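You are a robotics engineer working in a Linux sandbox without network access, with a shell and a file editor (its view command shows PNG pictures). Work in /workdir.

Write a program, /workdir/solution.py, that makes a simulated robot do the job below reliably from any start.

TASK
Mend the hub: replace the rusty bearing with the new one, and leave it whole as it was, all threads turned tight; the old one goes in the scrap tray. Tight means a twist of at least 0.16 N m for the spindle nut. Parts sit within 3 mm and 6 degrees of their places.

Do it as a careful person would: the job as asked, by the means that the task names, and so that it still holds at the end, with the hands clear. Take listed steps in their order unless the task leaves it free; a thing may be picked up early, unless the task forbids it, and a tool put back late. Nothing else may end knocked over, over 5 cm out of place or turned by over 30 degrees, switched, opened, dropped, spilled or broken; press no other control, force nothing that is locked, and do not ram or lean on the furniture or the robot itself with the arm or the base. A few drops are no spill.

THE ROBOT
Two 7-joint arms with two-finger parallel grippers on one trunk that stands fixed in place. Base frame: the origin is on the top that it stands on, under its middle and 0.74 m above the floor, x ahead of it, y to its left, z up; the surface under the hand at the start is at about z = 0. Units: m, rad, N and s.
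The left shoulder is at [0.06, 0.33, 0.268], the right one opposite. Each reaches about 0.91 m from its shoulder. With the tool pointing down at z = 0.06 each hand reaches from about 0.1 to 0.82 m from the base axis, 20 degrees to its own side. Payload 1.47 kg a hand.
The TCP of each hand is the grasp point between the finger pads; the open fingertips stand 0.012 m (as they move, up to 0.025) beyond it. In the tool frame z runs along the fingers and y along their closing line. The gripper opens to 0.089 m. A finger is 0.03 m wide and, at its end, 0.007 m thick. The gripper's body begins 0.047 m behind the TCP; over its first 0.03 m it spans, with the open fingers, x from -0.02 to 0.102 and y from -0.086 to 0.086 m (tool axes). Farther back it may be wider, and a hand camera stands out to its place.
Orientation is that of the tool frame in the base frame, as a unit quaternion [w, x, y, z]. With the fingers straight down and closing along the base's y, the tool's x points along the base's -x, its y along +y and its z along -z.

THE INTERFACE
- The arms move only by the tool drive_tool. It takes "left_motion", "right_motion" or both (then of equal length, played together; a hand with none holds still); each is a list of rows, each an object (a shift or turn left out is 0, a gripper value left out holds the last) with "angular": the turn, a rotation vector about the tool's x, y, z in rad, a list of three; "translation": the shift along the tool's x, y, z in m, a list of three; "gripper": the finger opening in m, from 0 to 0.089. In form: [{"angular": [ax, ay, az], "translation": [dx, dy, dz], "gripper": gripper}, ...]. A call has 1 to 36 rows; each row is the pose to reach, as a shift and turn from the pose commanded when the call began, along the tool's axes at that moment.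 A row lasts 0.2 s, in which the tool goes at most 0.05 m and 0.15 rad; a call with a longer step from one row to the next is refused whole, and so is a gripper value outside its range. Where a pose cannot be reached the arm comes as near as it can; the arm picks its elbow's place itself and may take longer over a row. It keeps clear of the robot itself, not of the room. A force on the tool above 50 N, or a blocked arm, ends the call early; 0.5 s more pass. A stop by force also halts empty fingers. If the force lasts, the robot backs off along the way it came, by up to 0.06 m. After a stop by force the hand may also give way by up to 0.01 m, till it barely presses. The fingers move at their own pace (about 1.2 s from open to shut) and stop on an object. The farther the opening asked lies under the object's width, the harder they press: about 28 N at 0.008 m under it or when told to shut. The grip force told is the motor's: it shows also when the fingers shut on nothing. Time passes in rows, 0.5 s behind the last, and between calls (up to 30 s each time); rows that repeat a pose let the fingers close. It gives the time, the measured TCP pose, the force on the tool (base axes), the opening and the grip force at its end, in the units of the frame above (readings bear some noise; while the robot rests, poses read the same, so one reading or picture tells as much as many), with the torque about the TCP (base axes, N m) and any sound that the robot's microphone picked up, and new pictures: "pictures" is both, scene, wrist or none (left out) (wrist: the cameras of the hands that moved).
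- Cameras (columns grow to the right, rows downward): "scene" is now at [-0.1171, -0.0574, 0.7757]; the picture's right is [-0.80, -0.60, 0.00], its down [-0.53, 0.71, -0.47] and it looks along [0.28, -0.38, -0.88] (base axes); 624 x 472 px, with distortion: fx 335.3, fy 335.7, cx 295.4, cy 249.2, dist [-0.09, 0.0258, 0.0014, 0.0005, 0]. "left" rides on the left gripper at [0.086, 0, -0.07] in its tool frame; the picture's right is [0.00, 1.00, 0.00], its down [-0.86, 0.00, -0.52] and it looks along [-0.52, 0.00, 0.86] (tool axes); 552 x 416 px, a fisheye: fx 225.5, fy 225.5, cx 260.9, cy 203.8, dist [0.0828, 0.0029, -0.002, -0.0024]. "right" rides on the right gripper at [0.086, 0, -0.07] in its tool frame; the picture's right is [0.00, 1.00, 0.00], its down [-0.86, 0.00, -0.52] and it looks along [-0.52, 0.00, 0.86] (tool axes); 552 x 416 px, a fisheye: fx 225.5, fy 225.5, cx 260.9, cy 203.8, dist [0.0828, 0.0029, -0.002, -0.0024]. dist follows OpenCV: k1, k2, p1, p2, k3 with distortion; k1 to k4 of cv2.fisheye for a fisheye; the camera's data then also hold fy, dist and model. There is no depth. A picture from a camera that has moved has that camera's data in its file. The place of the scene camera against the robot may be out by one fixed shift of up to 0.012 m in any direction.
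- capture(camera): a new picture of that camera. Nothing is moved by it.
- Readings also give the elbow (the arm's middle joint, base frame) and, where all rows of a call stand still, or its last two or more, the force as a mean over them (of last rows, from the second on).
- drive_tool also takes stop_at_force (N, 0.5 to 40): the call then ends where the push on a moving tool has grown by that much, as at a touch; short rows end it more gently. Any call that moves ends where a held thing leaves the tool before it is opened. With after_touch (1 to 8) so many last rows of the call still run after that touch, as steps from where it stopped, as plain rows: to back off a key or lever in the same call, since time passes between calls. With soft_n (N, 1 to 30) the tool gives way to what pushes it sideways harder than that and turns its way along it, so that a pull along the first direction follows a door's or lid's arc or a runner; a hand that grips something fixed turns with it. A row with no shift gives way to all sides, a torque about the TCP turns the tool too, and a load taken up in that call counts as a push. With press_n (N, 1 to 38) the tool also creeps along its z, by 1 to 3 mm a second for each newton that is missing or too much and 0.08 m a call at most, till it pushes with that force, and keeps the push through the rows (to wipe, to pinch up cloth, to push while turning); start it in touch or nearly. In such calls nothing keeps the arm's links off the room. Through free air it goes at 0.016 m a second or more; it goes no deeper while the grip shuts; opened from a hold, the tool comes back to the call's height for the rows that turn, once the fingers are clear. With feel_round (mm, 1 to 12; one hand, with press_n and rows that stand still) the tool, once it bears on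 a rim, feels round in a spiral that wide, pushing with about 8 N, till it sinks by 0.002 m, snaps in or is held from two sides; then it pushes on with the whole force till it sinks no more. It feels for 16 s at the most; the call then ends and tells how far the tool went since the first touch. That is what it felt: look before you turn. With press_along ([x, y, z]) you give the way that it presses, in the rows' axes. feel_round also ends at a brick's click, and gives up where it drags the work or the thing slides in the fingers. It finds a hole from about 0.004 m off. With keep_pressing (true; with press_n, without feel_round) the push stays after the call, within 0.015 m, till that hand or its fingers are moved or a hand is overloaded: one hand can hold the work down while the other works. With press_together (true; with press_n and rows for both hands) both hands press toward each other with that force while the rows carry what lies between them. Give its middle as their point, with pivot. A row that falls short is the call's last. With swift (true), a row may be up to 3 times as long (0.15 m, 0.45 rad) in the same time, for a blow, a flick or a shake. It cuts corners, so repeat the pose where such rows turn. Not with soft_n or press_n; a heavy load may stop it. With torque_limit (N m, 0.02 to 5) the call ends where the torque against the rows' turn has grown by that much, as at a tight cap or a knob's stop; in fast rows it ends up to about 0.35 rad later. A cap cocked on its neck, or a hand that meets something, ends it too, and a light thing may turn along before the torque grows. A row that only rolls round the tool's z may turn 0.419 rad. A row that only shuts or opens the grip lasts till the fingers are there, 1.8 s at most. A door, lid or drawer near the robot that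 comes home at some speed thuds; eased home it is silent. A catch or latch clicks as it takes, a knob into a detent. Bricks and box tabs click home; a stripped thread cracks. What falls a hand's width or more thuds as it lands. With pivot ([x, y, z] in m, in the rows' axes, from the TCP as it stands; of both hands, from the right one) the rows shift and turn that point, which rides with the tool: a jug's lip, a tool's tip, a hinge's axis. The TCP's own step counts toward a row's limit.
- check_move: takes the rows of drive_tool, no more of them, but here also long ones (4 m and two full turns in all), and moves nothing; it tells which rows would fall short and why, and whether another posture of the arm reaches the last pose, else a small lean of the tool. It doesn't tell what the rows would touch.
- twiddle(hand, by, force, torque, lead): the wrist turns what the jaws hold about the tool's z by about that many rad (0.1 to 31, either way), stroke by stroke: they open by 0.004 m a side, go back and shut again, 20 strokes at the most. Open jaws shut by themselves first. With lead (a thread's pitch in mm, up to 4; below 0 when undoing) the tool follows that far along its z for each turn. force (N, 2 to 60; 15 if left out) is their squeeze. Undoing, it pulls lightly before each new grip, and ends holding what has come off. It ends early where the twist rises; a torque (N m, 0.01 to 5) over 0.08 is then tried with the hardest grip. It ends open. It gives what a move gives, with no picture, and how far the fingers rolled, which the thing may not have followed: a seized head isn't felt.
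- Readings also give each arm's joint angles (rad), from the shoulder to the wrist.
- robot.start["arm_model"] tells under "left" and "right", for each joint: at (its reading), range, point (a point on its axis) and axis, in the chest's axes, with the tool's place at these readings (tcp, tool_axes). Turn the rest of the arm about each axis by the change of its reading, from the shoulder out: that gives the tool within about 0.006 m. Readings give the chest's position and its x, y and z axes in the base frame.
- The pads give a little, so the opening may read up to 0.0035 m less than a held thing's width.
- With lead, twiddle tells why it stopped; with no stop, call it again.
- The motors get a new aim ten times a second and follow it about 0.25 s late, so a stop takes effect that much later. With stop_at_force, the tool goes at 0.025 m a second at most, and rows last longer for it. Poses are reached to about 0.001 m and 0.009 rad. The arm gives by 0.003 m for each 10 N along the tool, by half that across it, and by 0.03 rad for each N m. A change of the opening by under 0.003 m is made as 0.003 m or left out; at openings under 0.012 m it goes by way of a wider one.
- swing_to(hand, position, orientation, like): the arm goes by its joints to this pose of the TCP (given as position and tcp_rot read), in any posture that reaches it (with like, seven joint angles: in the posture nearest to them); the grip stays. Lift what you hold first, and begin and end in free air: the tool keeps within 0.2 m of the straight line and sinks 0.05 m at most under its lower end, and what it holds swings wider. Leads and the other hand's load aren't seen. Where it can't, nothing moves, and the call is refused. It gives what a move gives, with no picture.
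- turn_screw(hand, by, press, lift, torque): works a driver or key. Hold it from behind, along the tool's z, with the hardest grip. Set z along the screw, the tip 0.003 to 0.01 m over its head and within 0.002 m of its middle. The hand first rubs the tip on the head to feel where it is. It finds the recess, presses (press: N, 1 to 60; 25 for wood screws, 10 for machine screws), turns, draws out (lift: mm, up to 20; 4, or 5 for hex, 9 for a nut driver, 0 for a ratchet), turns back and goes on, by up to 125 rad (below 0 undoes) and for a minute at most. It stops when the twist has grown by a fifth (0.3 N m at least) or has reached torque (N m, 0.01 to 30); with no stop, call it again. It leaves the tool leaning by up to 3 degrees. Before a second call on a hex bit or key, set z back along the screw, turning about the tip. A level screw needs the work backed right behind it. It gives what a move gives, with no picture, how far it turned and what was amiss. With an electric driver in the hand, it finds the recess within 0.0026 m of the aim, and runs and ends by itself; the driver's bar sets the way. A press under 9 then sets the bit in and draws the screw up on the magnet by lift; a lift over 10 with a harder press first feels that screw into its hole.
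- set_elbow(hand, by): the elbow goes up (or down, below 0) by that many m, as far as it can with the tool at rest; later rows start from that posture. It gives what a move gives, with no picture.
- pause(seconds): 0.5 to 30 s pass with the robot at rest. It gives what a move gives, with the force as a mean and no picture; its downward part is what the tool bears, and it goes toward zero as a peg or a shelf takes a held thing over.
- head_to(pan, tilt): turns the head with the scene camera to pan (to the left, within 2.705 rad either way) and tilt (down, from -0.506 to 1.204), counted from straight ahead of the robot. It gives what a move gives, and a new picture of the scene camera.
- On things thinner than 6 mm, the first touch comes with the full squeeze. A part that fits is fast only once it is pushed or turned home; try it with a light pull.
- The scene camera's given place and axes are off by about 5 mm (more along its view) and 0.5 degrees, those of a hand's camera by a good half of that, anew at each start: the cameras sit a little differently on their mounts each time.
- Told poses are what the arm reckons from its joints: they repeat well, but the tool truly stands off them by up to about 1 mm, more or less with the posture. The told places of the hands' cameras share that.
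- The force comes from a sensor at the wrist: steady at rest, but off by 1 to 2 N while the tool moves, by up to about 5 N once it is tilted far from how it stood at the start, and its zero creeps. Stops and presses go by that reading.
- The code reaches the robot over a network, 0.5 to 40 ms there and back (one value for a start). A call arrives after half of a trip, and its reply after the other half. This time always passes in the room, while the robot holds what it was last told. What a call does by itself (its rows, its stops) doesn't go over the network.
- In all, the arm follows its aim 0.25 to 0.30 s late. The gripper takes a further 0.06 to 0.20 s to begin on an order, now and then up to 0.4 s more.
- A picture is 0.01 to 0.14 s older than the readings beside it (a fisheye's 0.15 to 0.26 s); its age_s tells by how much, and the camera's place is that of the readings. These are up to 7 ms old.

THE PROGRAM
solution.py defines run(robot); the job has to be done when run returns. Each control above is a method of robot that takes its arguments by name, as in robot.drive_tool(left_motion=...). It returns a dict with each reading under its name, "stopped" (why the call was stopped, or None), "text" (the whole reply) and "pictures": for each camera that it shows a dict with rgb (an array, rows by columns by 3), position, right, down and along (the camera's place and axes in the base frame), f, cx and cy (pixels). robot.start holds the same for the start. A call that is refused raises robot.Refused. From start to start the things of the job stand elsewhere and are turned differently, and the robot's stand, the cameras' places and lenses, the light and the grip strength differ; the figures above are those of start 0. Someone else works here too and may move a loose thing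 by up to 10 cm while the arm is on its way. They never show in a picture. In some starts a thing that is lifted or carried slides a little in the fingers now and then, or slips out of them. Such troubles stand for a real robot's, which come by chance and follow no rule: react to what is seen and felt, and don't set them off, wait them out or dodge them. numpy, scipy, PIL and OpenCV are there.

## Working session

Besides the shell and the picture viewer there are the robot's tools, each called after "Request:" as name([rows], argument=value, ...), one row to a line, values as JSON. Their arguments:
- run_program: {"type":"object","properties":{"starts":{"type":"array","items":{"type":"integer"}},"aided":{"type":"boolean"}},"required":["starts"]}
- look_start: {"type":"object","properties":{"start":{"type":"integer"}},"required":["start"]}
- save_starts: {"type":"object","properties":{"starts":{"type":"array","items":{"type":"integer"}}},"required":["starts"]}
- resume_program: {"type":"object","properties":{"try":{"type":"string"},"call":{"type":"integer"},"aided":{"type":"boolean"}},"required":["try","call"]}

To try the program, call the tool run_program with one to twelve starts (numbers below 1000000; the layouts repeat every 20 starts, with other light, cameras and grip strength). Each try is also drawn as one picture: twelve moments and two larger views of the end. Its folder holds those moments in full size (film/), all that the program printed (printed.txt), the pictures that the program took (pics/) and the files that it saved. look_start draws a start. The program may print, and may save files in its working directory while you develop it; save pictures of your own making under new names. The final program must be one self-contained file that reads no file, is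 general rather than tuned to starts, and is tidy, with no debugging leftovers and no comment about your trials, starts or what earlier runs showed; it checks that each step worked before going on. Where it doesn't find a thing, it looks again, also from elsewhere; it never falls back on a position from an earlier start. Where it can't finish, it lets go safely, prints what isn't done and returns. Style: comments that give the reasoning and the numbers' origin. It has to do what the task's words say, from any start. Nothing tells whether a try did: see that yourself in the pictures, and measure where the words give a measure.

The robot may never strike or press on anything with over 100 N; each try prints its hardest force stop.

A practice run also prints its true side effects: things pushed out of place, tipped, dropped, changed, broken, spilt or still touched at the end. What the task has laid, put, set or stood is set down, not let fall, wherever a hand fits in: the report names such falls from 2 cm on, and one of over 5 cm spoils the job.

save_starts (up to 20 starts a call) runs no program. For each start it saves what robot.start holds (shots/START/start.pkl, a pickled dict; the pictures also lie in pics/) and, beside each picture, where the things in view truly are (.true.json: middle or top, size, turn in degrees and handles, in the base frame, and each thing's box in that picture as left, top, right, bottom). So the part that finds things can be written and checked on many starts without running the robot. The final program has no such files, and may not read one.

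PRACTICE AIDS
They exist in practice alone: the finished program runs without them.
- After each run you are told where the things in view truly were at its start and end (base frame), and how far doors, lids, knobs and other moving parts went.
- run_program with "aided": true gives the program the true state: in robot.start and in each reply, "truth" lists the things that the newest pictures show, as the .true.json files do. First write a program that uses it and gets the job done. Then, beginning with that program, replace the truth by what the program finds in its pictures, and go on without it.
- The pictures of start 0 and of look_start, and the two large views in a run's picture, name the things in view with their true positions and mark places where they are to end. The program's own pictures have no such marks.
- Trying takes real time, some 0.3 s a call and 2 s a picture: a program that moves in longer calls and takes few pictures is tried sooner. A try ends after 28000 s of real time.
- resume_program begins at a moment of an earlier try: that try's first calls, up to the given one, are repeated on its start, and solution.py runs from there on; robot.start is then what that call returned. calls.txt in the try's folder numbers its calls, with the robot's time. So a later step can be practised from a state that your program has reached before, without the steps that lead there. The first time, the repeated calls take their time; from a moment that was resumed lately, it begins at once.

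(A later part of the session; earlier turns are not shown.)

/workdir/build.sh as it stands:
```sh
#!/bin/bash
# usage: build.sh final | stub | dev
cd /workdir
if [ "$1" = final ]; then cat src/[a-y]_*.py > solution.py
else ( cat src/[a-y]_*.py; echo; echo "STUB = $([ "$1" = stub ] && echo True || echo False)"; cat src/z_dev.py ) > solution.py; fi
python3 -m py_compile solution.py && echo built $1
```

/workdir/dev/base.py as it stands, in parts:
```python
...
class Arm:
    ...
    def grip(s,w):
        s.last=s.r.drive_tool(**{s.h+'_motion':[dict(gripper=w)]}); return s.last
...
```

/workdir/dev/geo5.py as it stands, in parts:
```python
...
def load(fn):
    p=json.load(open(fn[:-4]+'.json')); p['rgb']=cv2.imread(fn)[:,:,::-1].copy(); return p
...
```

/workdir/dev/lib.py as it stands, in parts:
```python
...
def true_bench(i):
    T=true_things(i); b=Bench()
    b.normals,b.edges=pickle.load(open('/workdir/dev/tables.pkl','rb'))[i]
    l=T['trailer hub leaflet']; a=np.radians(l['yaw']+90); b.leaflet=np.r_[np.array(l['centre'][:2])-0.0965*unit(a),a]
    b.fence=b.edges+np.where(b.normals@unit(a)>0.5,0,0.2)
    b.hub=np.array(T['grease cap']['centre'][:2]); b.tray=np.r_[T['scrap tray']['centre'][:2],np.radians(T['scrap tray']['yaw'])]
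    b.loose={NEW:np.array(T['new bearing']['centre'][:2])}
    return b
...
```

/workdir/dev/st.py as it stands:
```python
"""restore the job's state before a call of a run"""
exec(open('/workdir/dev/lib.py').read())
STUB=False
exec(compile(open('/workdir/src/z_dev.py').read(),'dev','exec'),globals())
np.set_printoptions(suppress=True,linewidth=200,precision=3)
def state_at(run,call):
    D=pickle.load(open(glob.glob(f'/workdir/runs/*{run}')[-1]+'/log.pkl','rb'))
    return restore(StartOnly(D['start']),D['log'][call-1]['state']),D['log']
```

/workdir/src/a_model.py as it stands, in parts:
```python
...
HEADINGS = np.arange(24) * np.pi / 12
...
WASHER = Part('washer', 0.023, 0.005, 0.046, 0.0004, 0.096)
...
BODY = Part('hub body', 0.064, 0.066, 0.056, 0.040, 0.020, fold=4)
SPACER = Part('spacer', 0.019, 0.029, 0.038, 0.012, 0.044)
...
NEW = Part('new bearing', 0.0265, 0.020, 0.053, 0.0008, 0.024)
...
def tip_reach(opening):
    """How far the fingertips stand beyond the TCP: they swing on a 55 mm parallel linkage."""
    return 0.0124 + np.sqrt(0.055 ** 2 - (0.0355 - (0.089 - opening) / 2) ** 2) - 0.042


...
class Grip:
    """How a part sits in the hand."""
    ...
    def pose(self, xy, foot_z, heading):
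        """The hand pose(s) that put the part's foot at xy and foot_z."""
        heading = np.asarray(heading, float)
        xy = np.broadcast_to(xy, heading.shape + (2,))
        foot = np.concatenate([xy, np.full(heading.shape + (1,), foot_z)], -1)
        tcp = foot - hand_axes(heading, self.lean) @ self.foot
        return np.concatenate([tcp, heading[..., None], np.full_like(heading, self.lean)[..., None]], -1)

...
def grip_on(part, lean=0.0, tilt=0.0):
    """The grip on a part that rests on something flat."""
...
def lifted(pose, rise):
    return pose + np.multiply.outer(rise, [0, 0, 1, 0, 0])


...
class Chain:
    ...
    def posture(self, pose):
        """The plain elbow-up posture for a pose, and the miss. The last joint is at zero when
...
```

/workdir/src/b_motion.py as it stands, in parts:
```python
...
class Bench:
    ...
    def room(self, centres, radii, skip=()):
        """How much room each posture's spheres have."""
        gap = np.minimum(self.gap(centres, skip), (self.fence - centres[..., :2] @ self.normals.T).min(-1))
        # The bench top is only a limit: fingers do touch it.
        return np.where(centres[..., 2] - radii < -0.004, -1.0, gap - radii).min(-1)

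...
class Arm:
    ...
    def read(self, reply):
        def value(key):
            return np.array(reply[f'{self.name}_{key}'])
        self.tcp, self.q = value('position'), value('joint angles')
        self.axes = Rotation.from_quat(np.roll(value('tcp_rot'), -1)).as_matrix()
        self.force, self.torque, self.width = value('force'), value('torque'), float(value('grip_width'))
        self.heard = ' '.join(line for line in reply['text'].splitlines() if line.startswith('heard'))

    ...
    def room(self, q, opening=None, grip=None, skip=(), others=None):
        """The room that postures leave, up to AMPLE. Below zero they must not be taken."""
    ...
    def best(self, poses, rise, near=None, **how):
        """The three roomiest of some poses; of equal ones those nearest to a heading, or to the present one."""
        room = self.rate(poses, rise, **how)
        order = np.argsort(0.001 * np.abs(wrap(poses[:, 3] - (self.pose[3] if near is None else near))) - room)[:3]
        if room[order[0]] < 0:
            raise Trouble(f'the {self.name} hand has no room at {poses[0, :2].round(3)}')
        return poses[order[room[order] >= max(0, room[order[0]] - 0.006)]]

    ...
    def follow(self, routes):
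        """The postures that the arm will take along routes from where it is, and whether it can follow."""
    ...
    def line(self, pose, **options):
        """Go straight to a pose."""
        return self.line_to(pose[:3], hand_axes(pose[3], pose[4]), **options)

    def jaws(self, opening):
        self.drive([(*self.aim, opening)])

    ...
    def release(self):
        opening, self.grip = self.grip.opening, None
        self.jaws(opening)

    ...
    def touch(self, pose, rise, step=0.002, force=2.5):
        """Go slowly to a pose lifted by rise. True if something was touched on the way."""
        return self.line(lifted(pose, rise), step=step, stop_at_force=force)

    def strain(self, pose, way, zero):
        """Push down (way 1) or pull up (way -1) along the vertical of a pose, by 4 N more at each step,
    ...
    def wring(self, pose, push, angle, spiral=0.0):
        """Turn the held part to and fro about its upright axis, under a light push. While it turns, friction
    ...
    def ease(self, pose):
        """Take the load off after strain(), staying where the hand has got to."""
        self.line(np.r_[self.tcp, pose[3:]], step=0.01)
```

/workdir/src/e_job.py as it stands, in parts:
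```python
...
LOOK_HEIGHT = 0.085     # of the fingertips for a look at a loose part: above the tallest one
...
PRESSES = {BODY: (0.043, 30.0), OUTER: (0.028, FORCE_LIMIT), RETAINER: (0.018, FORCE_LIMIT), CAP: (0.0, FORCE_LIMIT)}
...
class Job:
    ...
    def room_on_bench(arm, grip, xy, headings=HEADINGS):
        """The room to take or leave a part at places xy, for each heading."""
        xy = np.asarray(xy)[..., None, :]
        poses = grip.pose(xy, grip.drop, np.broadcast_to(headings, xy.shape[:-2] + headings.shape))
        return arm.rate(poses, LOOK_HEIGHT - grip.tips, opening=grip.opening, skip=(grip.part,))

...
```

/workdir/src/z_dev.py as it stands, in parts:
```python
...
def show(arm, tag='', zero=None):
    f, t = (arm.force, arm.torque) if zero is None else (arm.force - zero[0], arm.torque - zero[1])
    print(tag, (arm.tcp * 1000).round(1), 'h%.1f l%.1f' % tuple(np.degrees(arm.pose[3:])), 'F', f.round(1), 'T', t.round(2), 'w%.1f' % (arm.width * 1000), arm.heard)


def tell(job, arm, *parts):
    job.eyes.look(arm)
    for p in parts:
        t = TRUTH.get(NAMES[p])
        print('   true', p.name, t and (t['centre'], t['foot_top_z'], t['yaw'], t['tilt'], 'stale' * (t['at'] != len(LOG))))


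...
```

```bash
cd /workdir; python3 dev/log.py 032_start107 283 300 "" 150 | cut -c1-200; python3 dev/log.py 032_start109 275 290 "" 100 | cut -c1-190; python3 - <<'E'
import pickle,numpy as np
for run,name,a,b in ('107','copper spacer sleeve',215,305),('109','rusty bearing',236,295),('104','copper spacer sleeve',276,390):
    L=pickle.load(open(f'/workdir/runs/032_start{run}/log.pkl','rb'))['log']
    for i,e in enumerate(L,1):
        if a<=i<=b and e.get('cams'):
            for t in e['reply'].get('truth',[]):
                if t['name']==name and 'centre' in t: print(run,i,np.round(t['centre'],4),t['tilt'],end=' | ')
    print()
E
```

```text
283 fetch>pick>travel l [724.1 162.8 108.9] h15 l0 F [-0.4 -0.3 -0.1] Tz 0.00 w51.7   
284 fetch>pick r [421.6 -329.8 576.2] h0 l-0 F [0.2 0.1 0.3] Tz -0.01 w88.7   
285 fetch>pick capture
286 fetch>pick l [723.7 162.7 60.1] h15 l0 F [0.1 -0.2 0.1] Tz 0.01 w51.7   
287 fetch>pick>touch l [723.9 162.7 41.4] h15 l0 F [0.1 0.2 0.3] Tz 0.00 w51.7   
288 fetch>pick l [724.2 163.0 36.6] h15 l0 F [0.5 0.0 0.2] Tz 0.01 w51.7   
289 fetch>pick>close l [724.2 163.0 36.6] h15 l0 F [0.5 0.2 0.3] Tz 0.00 w25.6   
290 fetch>pick>close l [724.2 163.0 36.6] h15 l0 F [0.5 0.0 0.1] Tz 0.00 w51.7   
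291 recover>back_off l [723.6 162.8 110.0] h15 l0 F [-0.2 0.0 0.0] Tz 0.01 w51.7   
292 fetch>pick>travel l [723.8 162.7 109.8] h15 l0 F [-0.1 0.1 0.0] Tz 0.01 w51.7   
293 fetch>pick r [421.6 -329.8 576.2] h0 l-0 F [-0.1 0.1 0.4] Tz -0.01 w88.7   
294 fetch>pick capture
295 fetch>pick>travel l [673.9 115.7 109.1] h75 l0 F [-0.2 0.0 -0.1] Tz 0.01 w51.7   
296 fetch>pick r [421.6 -329.8 576.2] h0 l-0 F [-0.1 0.0 0.1] Tz -0.01 w88.7   
297 fetch>pick capture
298 fetch>pick l [674.2 116.5 59.6] h75 l0 F [0.1 0.0 0.1] Tz 0.01 w51.7   
299 fetch>pick>touch l [673.7 116.0 41.1] h75 l0 F [0.2 -0.3 0.1] Tz 0.01 w51.7   
300 fetch>pick l [673.7 115.9 36.4] h75 l0 F [0.3 -0.3 0.0] Tz 0.01 w51.7   
275 scrap>fetch>pick>touch r [241.3 -40.4 19.7] h-60 l0 F [-0.2 0.1 0.4] Tz 0.02 w66.9 STOP  
276 scrap>fetch>pick r [241.3 -40.7 22.5] h-60 l-0 F [-0.3 0.1 0.0] Tz 0.01 w66.9   
277 scrap>fetch>pick>close r [241.3 -40.4 24.0] h-60 l-0 F [-1.0 -0.6 3.5] Tz 0.01 w41.2   
278 scrap>fetch>pick>close r [241.5 -40.5 22.9] h-60 l-0 F [-0.1 0.2 -0.3] Tz 0.01 w67.3   
279 recover>back_off r [241.4 -40.3 109.7] h-60 l-0 F [-0.4 0.2 -0.3] Tz 0.02 w67.3   
280 scrap>fetch>pick>travel r [241.3 -40.9 107.4] h-60 l-0 F [-0.2 0.1 0.3] Tz 0.02 w67.3   
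281 scrap>fetch>pick r [241.3 -40.8 107.6] h-60 l-0 F [-0.1 0.2 0.2] Tz 0.03 w67.3   
282 scrap>fetch>pick capture
283 scrap>fetch>pick>travel r [207.6 5.4 107.6] h0 l-0 F [-0.5 0.1 0.1] Tz 0.01 w67.3   
284 scrap>fetch>pick r [207.7 5.2 107.6] h-0 l-0 F [-0.6 0.2 0.0] Tz 0.02 w67.3   
285 scrap>fetch>pick capture
286 scrap>fetch>pick r [207.5 4.0 47.9] h-0 l-0 F [-0.3 0.0 0.4] Tz 0.01 w67.3   
287 scrap>fetch>pick>touch r [207.3 5.2 28.0] h-0 l-0 F [-0.3 0.4 0.1] Tz 0.02 w67.3   
288 scrap>fetch>pick>touch r [207.5 5.2 19.3] h-0 l-0 F [-0.3 -0.2 1.1] Tz 0.03 w67.3 STOP  
289 scrap>fetch>pick r [207.8 4.5 23.2] h0 l-0 F [-0.5 0.2 0.1] Tz 0.02 w67.3   
290 scrap>fetch>pick>close r [207.8 4.4 23.3] h0 l-0 F [-0.8 0.0 1.0] Tz 0.03 w52.8   
107 215 [0.545 0.078 0.135] 0 | 107 218 [0.725 0.163 0.055] 0 | 107 244 [0.725 0.162 0.015] 0 | 107 247 [0.725 0.162 0.015] 0 | 107 254 [0.725 0.162 0.015] 0 | 107 285 [0.725 0.162 0.015] 0 | 107 294 [0.675 0.116 0.015] 0 | 107 297 [0.675 0.116 0.015] 0 | 107 305 [0.544 0.078 0.147] 0 | 
109 241 [ 0.239 -0.04   0.056] 0 | 109 255 [ 0.24  -0.041  0.01 ] 0 | 109 258 [ 0.24  -0.041  0.01 ] 0 | 109 263 [ 0.24  -0.041  0.01 ] 0 | 109 269 [ 0.24  -0.041  0.01 ] 0 | 109 272 [ 0.24  -0.041  0.01 ] 0 | 109 282 [0.207 0.005 0.01 ] 0 | 109 285 [0.207 0.005 0.01 ] 0 | 109 295 [ 0.45  -0.431  0.103] 0 | 
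104 276 [ 0.31  -0.183  0.015] 180 | 104 279 [ 0.31  -0.183  0.015] 180 | 104 287 [ 0.288 -0.057  0.055] 180 | 104 312 [ 0.288 -0.056  0.015] 180 | 104 318 [ 0.288 -0.056  0.015] 180 | 104 351 [ 0.288 -0.056  0.015] 180 | 104 363 [ 0.288 -0.056  0.015] 180 | 104 366 [ 0.288 -0.056  0.015] 180 | 104 375 [ 0.241 -0.032  0.015] 180 | 104 378 [ 0.241 -0.032  0.015] 180 | 104 387 [0.172 0.195 0.145] 180 | 
```

```bash
cd /workdir; cat > /tmp/t.py <<'E'
exec(open('/workdir/dev/st.py').read())
j,L=state_at('032_start108',215); b=j.bench
print({p.name:v for p,v in b.loose.items()},b.hub,b.leaflet,true_bench(8).leaflet)
for a in j.arms:
  for lean in -0.5,-0.25,0,0.2,0.35,0.68:
    g=grip_on(WASHER,abs(lean)) if lean>=0 else replace(grip_on(WASHER),lean=lean); r=j.room_on_bench(a,g,b.loose[WASHER]); print(a.name,lean,' '.join('%4.0f'%max(v*1000,-99) for v in r))
j,L=state_at('032_start101',255); b=j.bench; a=j.worker
print({p.name:v for p,v in b.loose.items()},b.hub,b.leaflet,b.tray,j.kept.values(),a.pose,a.q,a.other.q, a.grip)
print(a.room(a.q,grip=a.grip),a.terms)
E
python3 /tmp/t.py; python3 dev/log.py 032_start101; python3 dev/log.py 032_start101 240 269 "" 60 1| cut -c1-190
```

```text
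{'new bearing': array([ 0.352, -0.263]), 'grease cap': array([ 0.136, -0.017]), 'nut retainer': array([ 0.504, -0.21 ]), 'spindle nut': array([ 0.088, -0.111]), 'washer': array([ 0.289, -0.082])} [ 0.196 -0.166] [ 0.295 -0.04   0.908] [ 0.297 -0.038  0.925]
left -0.5  -23  -19  -14  -11  -16  -21  -23  -24  -99  -16  -23  -27  -33  -48  -54  -50  -36  -21  -22  -53  -47  -23  -22  -24
left -0.25   -8   -4    2    2    2   -1   -9  -17  -99  -17  -20  -20  -17  -10  -16  -19  -18  -17  -16  -17  -21  -20  -19  -14
left 0  -12  -17  -28  -33  -33  -27  -17  -12  -99  -19  -19  -16  -12   -8   -8   -8   -8   -7   -8  -12  -16  -19  -19  -16
left 0.2  -16  -32  -44  -49  -49  -43  -31  -15  -99  -17  -16  -12  -12  -25  -25  -25  -25  -20  -10  -12  -14  -17  -17  -15
left 0.35  -27  -45  -57  -63  -63  -56  -44  -26  -99  -18  -16  -11  -11  -31  -39  -39  -39  -20   -9  -12  -16  -16  -18  -17
left 0.68  -55  -72  -86  -93  -93  -85  -71  -99  -99  -31  -20  -22  -25  -31  -62  -77  -49  -22  -25  -21  -17  -17  -23  -29
right -0.5  -23  -19  -28  -11  -16  -21  -23  -24  -19  -16  -23  -27  -26  -22  -22  -99  -27  -21  -22  -26  -26  -23  -22  -24
right -0.25   -8   -4    2    1    1   -1   -9  -17  -19  -17  -20  -20  -17  -10   -6  -99   -9   -4  -11  -17  -21  -20  -19  -14
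right 0  -12  -17  -28  -33  -33  -27  -17  -12  -16  -19  -19  -16  -12   -8   -8  -99   -8   -7   -8  -12  -16  -19  -19  -16
right 0.2  -16  -32  -44  -49  -49  -43  -31  -15  -15  -17  -16  -12  -12  -25  -25  -99  -25  -20  -10  -12  -14  -17  -17  -15
right 0.35  -27  -45  -57  -63  -63  -56  -44  -26  -17  -18  -16  -11  -11  -31  -39  -99  -39  -20   -9  -12  -16  -16  -18  -17
right 0.68  -52  -72  -86  -93  -93  -85  -71  -51  -26  -23  -20  -22  -25  -31  -62  -99  -99  -22  -25  -21  -17  -17  -23  -28
{'new bearing': array([0.228, 0.192]), 'grease cap': array([0.159, 0.008]), 'nut retainer': array([0.014, 0.169]), 'spindle nut': array([0.254, 0.056]), 'washer': array([ 0.318, -0.008]), 'outer bearing': array([0.318, 0.073])} [0.122 0.196] [0.367 0.224 0.209] [ 0.217 -0.111  0.524] dict_values([array([0.222, 0.344])]) [ 0.119  0.194  0.181  0.016 -0.004] [ 1.031  0.26   0.468  1.887 -0.14   1.026  1.541] [-2.32  -0.009  0.511  0.96   0.005  2.185 -0.003] Grip(part=Part(name='hub body', radius=0.064, height=0.066, width=0.056, tips=0.04, seat=0.02, fold=4), lean=0.0, foot=(0.0, 0.0, 0.06201395160225576), opening=0.07, tilt=0.0)
0.005195831151933385 [np.float64(0.026288955459547052), np.float64(0.10125879486946551), np.float64(0.005195831151933385), np.float64(0.064323)]
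1:prepare, 17:strip grease cap, 43:strip nut retainer, 66:strip spindle nut, 195:strip washer, 213:strip outer bearing, 243:strip hub body
240 park>set_down>touch r [318.1 72.9 38.4] h45 l-0 F [-0.1 0.3 0.9] Tz 0.00 w42.9 STOP  [0.67 0.36 0.33 2.21 -0.19 0.60 0.35]
241 park>set_down>release r [318.2 72.9 38.4] h45 l-0 F [0.0 0.5 0.4] Tz 0.00 w57.3   [0.67 0.36 0.33 2.21 -0.19 0.60 0.35]
242 park>set_down r [317.4 72.4 58.0] h45 l-0 F [-0.1 0.6 0.6] Tz -0.02 w57.3   [0.67 0.31 0.34 2.21 -0.17 0.64 0.34]
243 take_off>over_spindle>travel r [120.5 195.4 181.9] h1 l-0 F [0.3 0.5 0.7] Tz -0.01 w70.6   [1.03 0.26 0.47 1.88 -0.14 1.03 1.54]
244 take_off>check_top>wrapped>rise_of r [120.9 195.4 181.9] h1 l-0 F [0.2 0.2 0.4] Tz -0.01 w70.6   [1.03 0.26 0.47 1.88 -0.14 1.03 1.54]
245 take_off>check_top>wrapped>rise_of capture
246 take_off>over_spindle>travel r [120.9 195.4 181.9] h1 l-0 F [0.2 0.6 0.3] Tz -0.02 w70.6   [1.03 0.26 0.47 1.88 -0.14 1.03 1.54]
247 take_off r [120.9 195.4 181.9] h1 l-0 F [0.2 0.2 0.5] Tz -0.01 w70.6   [1.03 0.26 0.47 1.88 -0.14 1.03 1.54]
248 take_off>touch r [120.9 195.8 81.2] h1 l-0 F [0.1 0.3 0.4] Tz -0.01 w70.6   [1.06 0.42 0.42 1.98 -0.24 0.79 1.61]
249 take_off>close r [121.0 195.8 81.2] h1 l-0 F [0.0 0.3 0.5] Tz -0.01 w56.2   [1.06 0.42 0.42 1.98 -0.24 0.79 1.61]
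250 take_off>draw_off>touch r [121.3 195.4 93.8] h1 l-0 F [0.1 0.2 -5.6] Tz -0.01 w56.2   [1.06 0.39 0.43 1.98 -0.23 0.81 1.60]
251 take_off>draw_off>touch r [120.4 195.4 182.0] h1 l-0 F [0.0 0.4 -5.6] Tz -0.01 w56.2   [1.03 0.26 0.47 1.88 -0.14 1.03 1.54]
252 take_off>wrapped>check_grip r [120.4 195.3 181.7] h1 l-0 F [0.0 0.2 -5.7] Tz -0.02 w56.2   [1.03 0.26 0.47 1.88 -0.14 1.03 1.54]
253 take_off>wrapped>check_grip capture
254 recover>back_off r [119.3 194.4 180.7] h1 l-0 F [0.2 0.3 -5.8] Tz -0.01 w56.2   [1.03 0.26 0.47 1.89 -0.14 1.03 1.54]
255 recover>back_off r [117.8 193.3 179.2] h1 l-0 F [0.4 0.3 -5.4] Tz 0.00 w56.2   [1.03 0.26 0.47 1.89 -0.14 1.02 1.54]
256 recover>back_off r [117.1 192.2 178.8] h1 l-0 F [0.4 0.2 -5.6] Tz -0.01 w56.2   [1.03 0.26 0.47 1.90 -0.14 1.02 1.54]
257 recover>back_off r [116.0 191.3 177.8] h1 l-0 F [0.1 0.3 -5.5] Tz -0.01 w56.2   [1.03 0.25 0.47 1.90 -0.14 1.01 1.55]
258 recover>back_off r [114.8 190.6 176.9] h1 l-0 F [0.2 0.1 -5.4] Tz -0.01 w56.2   [1.03 0.25 0.47 1.91 -0.14 1.01 1.55]
259 recover>back_off r [113.8 189.4 176.0] h1 l-0 F [0.1 0.3 -5.6] Tz -0.01 w56.2   [1.03 0.25 0.47 1.92 -0.14 1.01 1.55]
260 back_off r [112.9 188.5 175.9] h1 l-0 F [-0.1 0.2 -5.5] Tz -0.02 w56.2   [1.03 0.24 0.47 1.92 -0.13 1.00 1.55]
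261 touch r [112.5 188.5 147.4] h1 l-0 F [1.0 0.7 -5.1] Tz -0.03 w56.2 STOP  [1.04 0.28 0.46 1.96 -0.16 0.93 1.57]
262 let_go>release r [112.4 188.5 147.5] h1 l-0 F [0.1 0.1 0.6] Tz -0.02 w69.4   [1.04 0.28 0.46 1.96 -0.16 0.93 1.57]
263 back_off r [112.5 188.4 170.2] h1 l-0 F [0.1 0.3 0.5] Tz -0.01 w69.4   [1.03 0.25 0.47 1.93 -0.14 0.99 1.55]
264 run>withdraw>rest>swing r [426.9 -99.9 259.2] h-53 l-7 F [0.2 -0.4 0.7] Tz -0.01 w69.4   [0.31 -0.13 0.30 2.08 -0.09 1.21 1.57]
265 run>withdraw>rest>swing r [371.4 -438.2 324.5] h251 l-7 F [0.3 -0.3 0.1] Tz -0.02 w69.4   [-0.45 -0.50 0.15 2.23 -0.05 1.42 1.59]
266 run>withdraw>rest>swing r [140.3 -535.0 350.3] h200 l-0 F [0.1 0.4 0.5] Tz -0.02 w69.4   [-1.19 -0.88 -0.00 2.38 -0.00 1.64 1.61]
267 run>withdraw>rest>swing r [-31.1 -529.8 350.1] h154 l0 F [0.5 0.3 0.7] Tz -0.02 w69.4   [-1.97 -0.88 -0.02 2.38 -0.01 1.64 1.62]
268 run>withdraw>rest>swing r [-146.7 -539.3 498.4] h179 l0 F [0.1 0.5 0.6] Tz -0.02 w69.4   [-2.25 -0.44 -0.06 1.66 -0.02 1.92 0.84]
269 run>withdraw>rest>swing r [-266.8 -484.5 576.6] h205 l0 F [0.4 0.3 0.7] Tz -0.03 w69.4   [-2.55 -0.00 -0.15 0.95 0.00 2.19 0.00]
```

View /workdir/runs/032_start101/film.png

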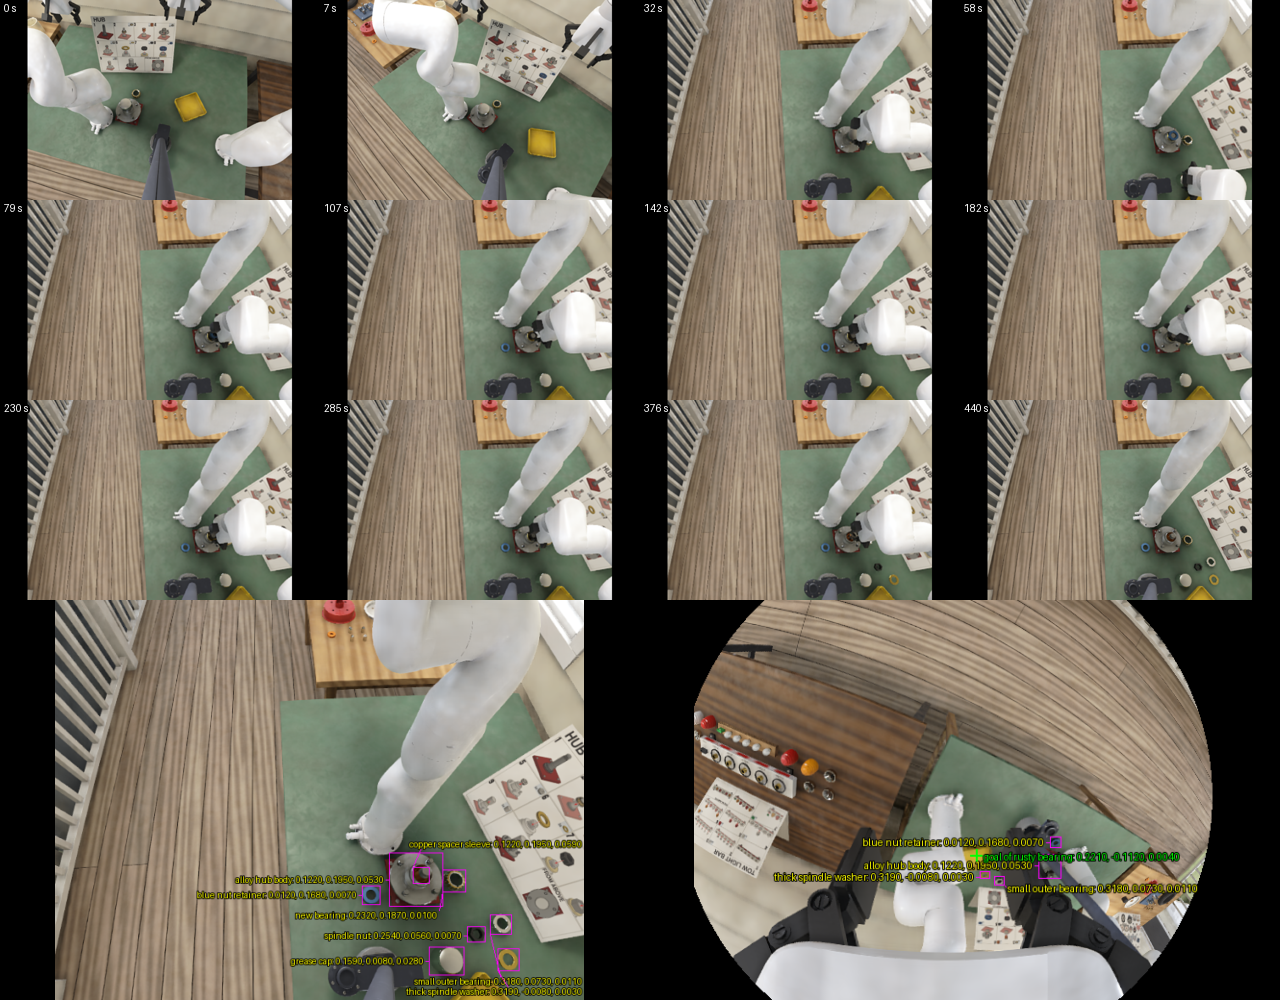

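```bash
cd /workdir; cat > /tmp/t.py <<'E'
exec(open('/workdir/dev/st.py').read())
j,L=state_at('032_start101',254); b=j.bench; a=j.worker; g=a.grip
spot=j.kept[BODY]; r=j.room_on_bench(a,g,spot); print(' '.join('%4.0f'%max(v*1000,-99) for v in r))
poses = a.best(g.pose(spot, g.drop, HEADINGS), LOOK_HEIGHT, opening=g.opening); goals=lifted(poses,0.04); print(goals)
print('rest',a.other.rests[0],a.other.q)
for h in 0.19,0.25,0.33:
    routes,index=a.routes(goals,h); q,f=a.follow(routes); room=a.room(q,a.width,g); T=np.array(a.terms)
    for k in range(len(routes)): 
        i=room[k].argmin(); print(h,k,f[k],'%.0f'%(room[k,i]*1000),i,routes.shape[1],(T[:,k,i]*1000).round(),routes[k,i],np.abs(q[k,-1]-a.chain.posture(goals)[0][index[k]]).max().round(2)) if k%len(goals)==0 else 0
E
python3 /tmp/t.py
```

```text
  14   14   14   14   14   11    8    8   13    7    3   -4  -10   -9   -1   11    0  -99   -3    8   13   14   14   14
[[0.222 0.344 0.102 0.    0.   ]
 [0.222 0.344 0.102 6.021 0.   ]
 [0.222 0.344 0.102 5.76  0.   ]]
rest [-2.7    0.     0.9    0.95   0.     2.192  0.   ] [-2.32  -0.009  0.511  0.96   0.005  2.185 -0.003]
0.19 0 True -8 14 31 [ 11. 158.  -8.  59.] [ 0.163  0.257  0.19   0.009 -0.002] 0.35
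0.19 3 True -29 15 31 [ 21. 143. -29.  49.] [ 0.141  0.29   0.19   0.008 -0.002] 0.36
0.19 6 True -5 24 31 [ 78. 114.  -5.  17.] [0.222 0.344 0.161 0.    0.   ] 0.34
0.19 9 True -56 15 31 [ 39. 119. -56.  40.] [ 0.104  0.315  0.19   0.008 -0.002] 0.37
0.19 12 True -5 24 31 [ 78. 113.  -5.  17.] [0.222 0.344 0.161 0.    0.   ] 0.33
0.25 0 False -15 21 31 [111.  76.  -4. -15.] [0.222 0.344 0.25  0.    0.   ] 0.33
0.25 3 False -30 15 31 [ 75. 142. -30.  40.] [ 0.141  0.29   0.25   0.008 -0.002] 0.28
0.25 6 False -11 21 31 [111.  83.  -4. -11.] [0.222 0.344 0.25  0.    0.   ] 0.29
0.25 9 False -56 15 31 [ 84. 114. -56.  30.] [ 0.104  0.315  0.25   0.008 -0.002] 0.28
0.25 12 False -1000 30 31 [-1000.    22.   -13.   -36.] [0.222 0.344 0.102 0.    0.   ] 1.02
0.33 0 False -33 23 31 [113.  57.  -5. -33.] [0.222 0.344 0.279 0.    0.   ] 0.17
0.33 3 False -33 17 31 [156.  87. -33.  -4.] [ 0.162  0.312  0.33   0.005 -0.001] 0.25
0.33 6 False -16 19 31 [159.  87.  -7. -16.] [ 0.22   0.309  0.33   0.003 -0.001] 0.27
0.33 9 False -56 15 31 [158.  64. -56.  -7.] [ 0.104  0.315  0.33   0.008 -0.002] 0.24
0.33 12 False -1000 30 31 [-1000.    26.   -11.   -36.] [0.222 0.344 0.102 0.    0.   ] 1.02
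```

```bash
cd /workdir; python3 - <<'E'
import pickle,numpy as np
for run in 100,102,103,104,105,106,107,109,110,111:
    L=pickle.load(open(f'/workdir/runs/032_start{run}/log.pkl','rb'))['log']
    for step,name in ('refit hub body','alloy hub body'),('refit outer bearing','small outer bearing'):
      print(run,step[6:10],end=': ')
      for i,e in enumerate(L,1):
        if e['step']==step and 'press_home' in e['where'] and ('strain' in e['where'] or 'touch' in e['where'] or 'ease' in e['where']):
            h='left' if 'left_motion' in e['kw'] else 'right'; r=e['reply']; print('%.1f/%.0f'%(r[h+'_position'][2]*1000,r[h+'_force'][2]),end=' ')
      last=[t for e in L for t in e.get('reply',{}).get('truth',[]) if t['name']==name and 'centre' in t]
      print('->',last[-1]['centre'][2],last[-1]['tilt'])
E
python3 - <<'E'
exec(open('/workdir/dev/lib.py').read())
for p,(o,l) in PRESSES.items(): print(p.name,(p.seat+p.height+tip_reach(o))*1000)
E
```

```text
100 hub : 116.1/0 116.0/3 115.8/7 114.0/8 113.9/11 113.5/14 110.3/11 110.0/17 109.7/21 109.6/24 109.7/0 109.6/-0 -> 0.053 0
100 oute: 137.5/1 137.5/4 137.5/8 137.4/10 137.3/15 137.2/17 136.6/20 135.2/22 135.0/26 133.3/26 130.3/25 128.8/26 125.2/25 123.3/26 120.6/26 120.8/1 -> 0.084 0
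102 hub : 112.2/-0 112.3/3 111.3/4 109.6/7 109.4/11 106.7/12 109.6/19 109.6/21 110.2/-0 110.2/-0 -> 0.053 0
102 oute: 120.6/1 120.5/4 120.5/9 120.5/10 120.5/14 120.4/19 120.1/19 118.3/26 120.4/1 120.4/4 -> 0.084 0
103 hub : 112.8/0 112.5/3 112.3/5 110.4/6 109.7/10 109.6/11 108.3/18 110.0/3 108.5/21 109.3/26 109.3/3 109.4/1 -> 0.053 0
103 oute: 122.3/0 122.2/4 122.2/7 122.2/10 121.9/14 120.3/14 120.3/20 120.3/22 120.4/1 -> 0.084 0
104 hub : 111.9/1 111.7/3 110.7/6 110.3/9 109.6/11 108.4/14 109.8/19 109.7/23 109.9/0 109.8/0 -> 0.053 0
104 oute: 135.7/1 135.6/6 135.7/8 135.5/11 135.5/15 135.4/19 135.3/21 133.8/23 131.3/23 129.1/23 126.9/23 124.2/23 121.6/24 121.9/1 -> 0.085 0
105 hub : 115.3/2 115.2/5 115.2/8 113.8/10 112.5/10 108.0/7 109.5/16 110.8/5 109.8/24 110.7/2 110.7/4 -> 0.054 2
105 oute: 135.2/2 135.1/5 135.2/8 135.1/12 134.8/16 134.4/18 134.2/23 133.2/24 133.2/4 130.0/20 128.6/27 128.7/27 128.0/31 126.4/31 123.4/30 121.4/30 121.8/3 121.9/2 -> 0.084 0
106 hub : 115.5/1 115.4/4 115.2/8 113.6/9 113.3/13 113.1/15 109.3/14 109.3/18 109.3/20 109.0/25 109.2/1 109.3/1 -> 0.053 1
106 oute: 135.3/2 135.1/4 135.0/8 134.9/11 134.2/14 133.0/17 133.0/20 132.7/23 131.4/24 129.3/24 126.4/24 124.4/24 122.0/26 122.1/1 -> 0.084 0
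107 hub : 114.6/1 114.3/3 114.0/7 111.5/7 110.1/8 109.9/11 109.8/14 109.7/20 109.9/22 110.1/-0 109.9/-0 -> 0.053 0
107 oute: 120.8/0 121.0/4 120.9/7 120.9/11 120.9/14 120.9/18 120.7/22 120.9/0 120.9/3 -> 0.084 0
109 hub : 110.0/1 109.6/5 109.6/7 109.4/10 109.2/14 110.5/18 107.4/18 109.9/26 109.5/2 110.0/1 -> 0.053 0
109 oute: 123.4/2 123.3/5 123.2/7 122.8/10 122.5/12 122.3/17 120.6/18 120.4/20 119.5/27 120.3/3 120.3/3 -> 0.084 0
110 hub : 114.7/0 114.6/3 114.3/7 113.7/8 113.5/13 113.3/15 111.5/16 109.6/3 109.0/20 102.6/14 102.6/18 102.5/23 104.9/9 109.3/0 109.3/3 109.2/7 107.5/9 109.8/-0 109.6/15 109.5/5 105.9/6 107.5/21 109.3/2 109.2/6 -> 0.053 1
110 oute: 120.6/1 120.6/3 120.5/5 120.4/10 120.4/12 120.2/17 120.2/21 119.5/22 120.6/2 120.5/2 -> 0.084 0
111 hub : 117.5/0 115.8/2 115.4/6 114.5/8 111.4/7 111.3/11 111.5/3 107.9/10 107.8/3 107.3/14 107.2/18 107.1/21 111.7/-1 110.4/5 -> 0.055 1
111 oute: 121.1/0 121.1/4 121.1/8 121.0/10 120.1/13 120.1/18 120.1/21 120.0/25 120.2/1 -> 0.084 0
hub body 109.96071321407139
outer bearing 121.1722557505166
nut retainer 142.4
grease cap 154.65863986500213
```

```bash
cd /workdir; for r in 111 110 105; do python3 dev/log.py 032_start$r 1 999 put_on,press_home 0 | awk '{print $1,$2,$4,$5,$6,$7,$10,$11,$12,$15}' > /tmp/l$r.txt; python3 dev/log.py 032_start$r | grep -o "[0-9]*:refit hub body, [0-9]*"; done; awk '$1>=366 && $1<=385' /tmp/l111.txt; cat dev/e21.py | head -30
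```

```text
361:refit hub body, 397
310:refit hub body, 364
314:refit hub body, 345
369 put_on>over_spindle>travel>swing [234.2 117.2 219.7] h68 [-0.2 -0.1 -6.1] w56.0
370 put_on>over_spindle>travel>swing [220.0 246.1 193.8] h90 [-0.9 0.4 -6.1] w56.0
371 put_on>over_spindle>travel [220.8 244.9 194.2] h90 [-0.3 -0.3 -6.1] w56.0
372 put_on>wrapped>check_grip [220.9 244.9 194.1] h90 [-0.3 -0.1 -6.0] w56.0
373 put_on>wrapped>check_grip        
374 put_on [221.1 245.3 182.7] h90 [-0.3 -0.8 -6.6] w56.0
375 put_on>slide_on>touch [220.6 245.6 110.7] h90 [-0.5 0.1 -6.2] w56.0
376 put_on>slide_on>touch [221.1 245.0 90.2] h90 [0.2 -0.1 -6.0] w56.0
377 put_on>release [221.2 245.2 90.4] h90 [-0.4 -0.3 0.1] w69.7
378 put_on [221.2 245.2 182.7] h90 [-0.3 -0.2 -0.7] w69.7
379 press_home [220.2 245.9 156.4] h45 [-0.2 -0.1 0.1] w69.7
380 press_home [220.3 245.9 157.6] h45 [-0.1 0.1 0.1] w42.8
381 press_home [220.4 246.5 142.3] h45 [-0.3 -0.3 -0.2] w42.8
382 press_home>touch [220.9 246.6 117.5] h45 [-0.2 0.1 0.5] w42.8
383 press_home>strain [220.1 246.0 115.8] h45 [-0.4 0.4 1.7] w42.8
384 press_home>strain [220.2 245.8 115.4] h45 [-0.8 -0.7 5.9] w43.1
385 press_home>strain [220.6 245.0 114.5] h45 [-0.2 -0.9 8.4] w43.7
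def experiment(job, robot):
    arm = job.worker; arm.read(robot.start); arm.aim = arm.tcp, arm.axes
    def go(q):
        tcp, axes, _ = arm.chain.tool_at(np.array(q))
        try:
            r = robot.swing_to(hand=arm.name, position=tcp.tolist(), orientation=np.roll(Rotation.from_matrix(axes).as_quat(), 1).tolist(), like=list(map(float, q)))
            arm.take_in(r, (tcp, axes)); return 'ok%.2f' % np.abs(arm.q - q).max()
        except robot.Refused as e:
            return 'NO'
    a = arm.q
    for b in ([1.38, 1.22, -0.19, 0.64, -0.35, 0.88, -2.14], GOAL, [1.21, 0.84, -0.3, 1.56, -0.38, 0.25, -2.25]):
        b = np.array(b); print('goal', b.round(3), pose_of(*arm.chain.tool_at(b)[:2]).round(3))
        if b[5] < 0.5: b[1] -= 0.15
        for n in (1, 2, 4, 8):
            res = []
            for q in np.linspace(a, b, n + 1)[1:]:
                res.append(go(q))
                if res[-1] == 'NO': break
            print(n, res, arm.q.round(2))
            print('   back', [go(q) for q in np.linspace(arm.q, a, 5)[1:]] if res[0] != 'NO' else '')
            if res[-1] != 'NO': break
GOAL=[1.3814674230574056, 1.222415409323918, -0.18953329129421076, 0.6394755652400125, -0.3484888389165213, 0.8797122268579078, -2.141546114575056]
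```

```bash
cd /workdir; cat > dev/e22.py <<'E'
def experiment(job, robot):
    arm = job.worker; arm.read(robot.start); arm.aim = arm.tcp, arm.axes; hub = job.bench.hub
    heading = arm.pose[3]
    pose = arm.grip.pose(hub, BODY.seat, heading); print('seat', pose)
    show(arm, 'start'); tell(job, arm, BODY)
    arm.release(); tell(job, arm, BODY)
    neck = Grip(replace(BODY, width=0.049), 0.0, (0, 0, tip_reach(0.049) + 0.054), 0.053)
    pose = neck.pose(hub, BODY.seat, heading); print('neck', pose)
    arm.line(lifted(pose, 0.016)); arm.jaws(0.053); show(arm, 'open')
    zero = arm.force
    arm.touch(pose, -0.004); show(arm, 'touch')
    arm.line(lifted(np.r_[pose[:2], arm.tcp[2], pose[3:]], 0.001), hold=1)
    arm.jaws(0.038); show(arm, 'closed'); arm.grip = neck
    tell(job, arm, BODY)
    for push in arm.strain(pose, 1, zero):
        show(arm, 'push')
        if push > 32: break
    arm.ease(pose); show(arm, 'eased'); tell(job, arm, BODY)
    for k in range(2):
        arm.wring(pose, 10.0, 0.2); show(arm, 'wring')
    arm.ease(pose); arm.release(); show(arm, 'free'); tell(job, arm, BODY, NEW, SPACER)
E
python3 dev/resume.py 032_start111 376 dev/e22.py dev
```

```text
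built dev
```

```bash
cd /workdir; ls; ls runs | tail -5; wc -l src/*.py; cat dev/e22.py
```

```text
__pycache__
build.sh
dev
pics
runs
shots
solution.py
src
start0
tab.py
032_start107
032_start108
032_start109
032_start110
032_start111
   348 src/a_model.py
   412 src/b_motion.py
   200 src/c_vision.py
   175 src/c_vision_shapes.py
   219 src/d_eyes.py
   607 src/e_job.py
   233 src/z_dev.py
  2194 total
def experiment(job, robot):
    arm = job.worker; arm.read(robot.start); arm.aim = arm.tcp, arm.axes; hub = job.bench.hub
    heading = arm.pose[3]
    pose = arm.grip.pose(hub, BODY.seat, heading); print('seat', pose)
    show(arm, 'start'); tell(job, arm, BODY)
    arm.release(); tell(job, arm, BODY)
    neck = Grip(replace(BODY, width=0.049), 0.0, (0, 0, tip_reach(0.049) + 0.054), 0.053)
    pose = neck.pose(hub, BODY.seat, heading); print('neck', pose)
    arm.line(lifted(pose, 0.016)); arm.jaws(0.053); show(arm, 'open')
    zero = arm.force
    arm.touch(pose, -0.004); show(arm, 'touch')
    arm.line(lifted(np.r_[pose[:2], arm.tcp[2], pose[3:]], 0.001), hold=1)
    arm.jaws(0.038); show(arm, 'closed'); arm.grip = neck
    tell(job, arm, BODY)
    for push in arm.strain(pose, 1, zero):
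        show(arm, 'push')
        if push > 32: break
    arm.ease(pose); show(arm, 'eased'); tell(job, arm, BODY)
    for k in range(2):
        arm.wring(pose, 10.0, 0.2); show(arm, 'wring')
    arm.ease(pose); arm.release(); show(arm, 'free'); tell(job, arm, BODY, NEW, SPACER)
```

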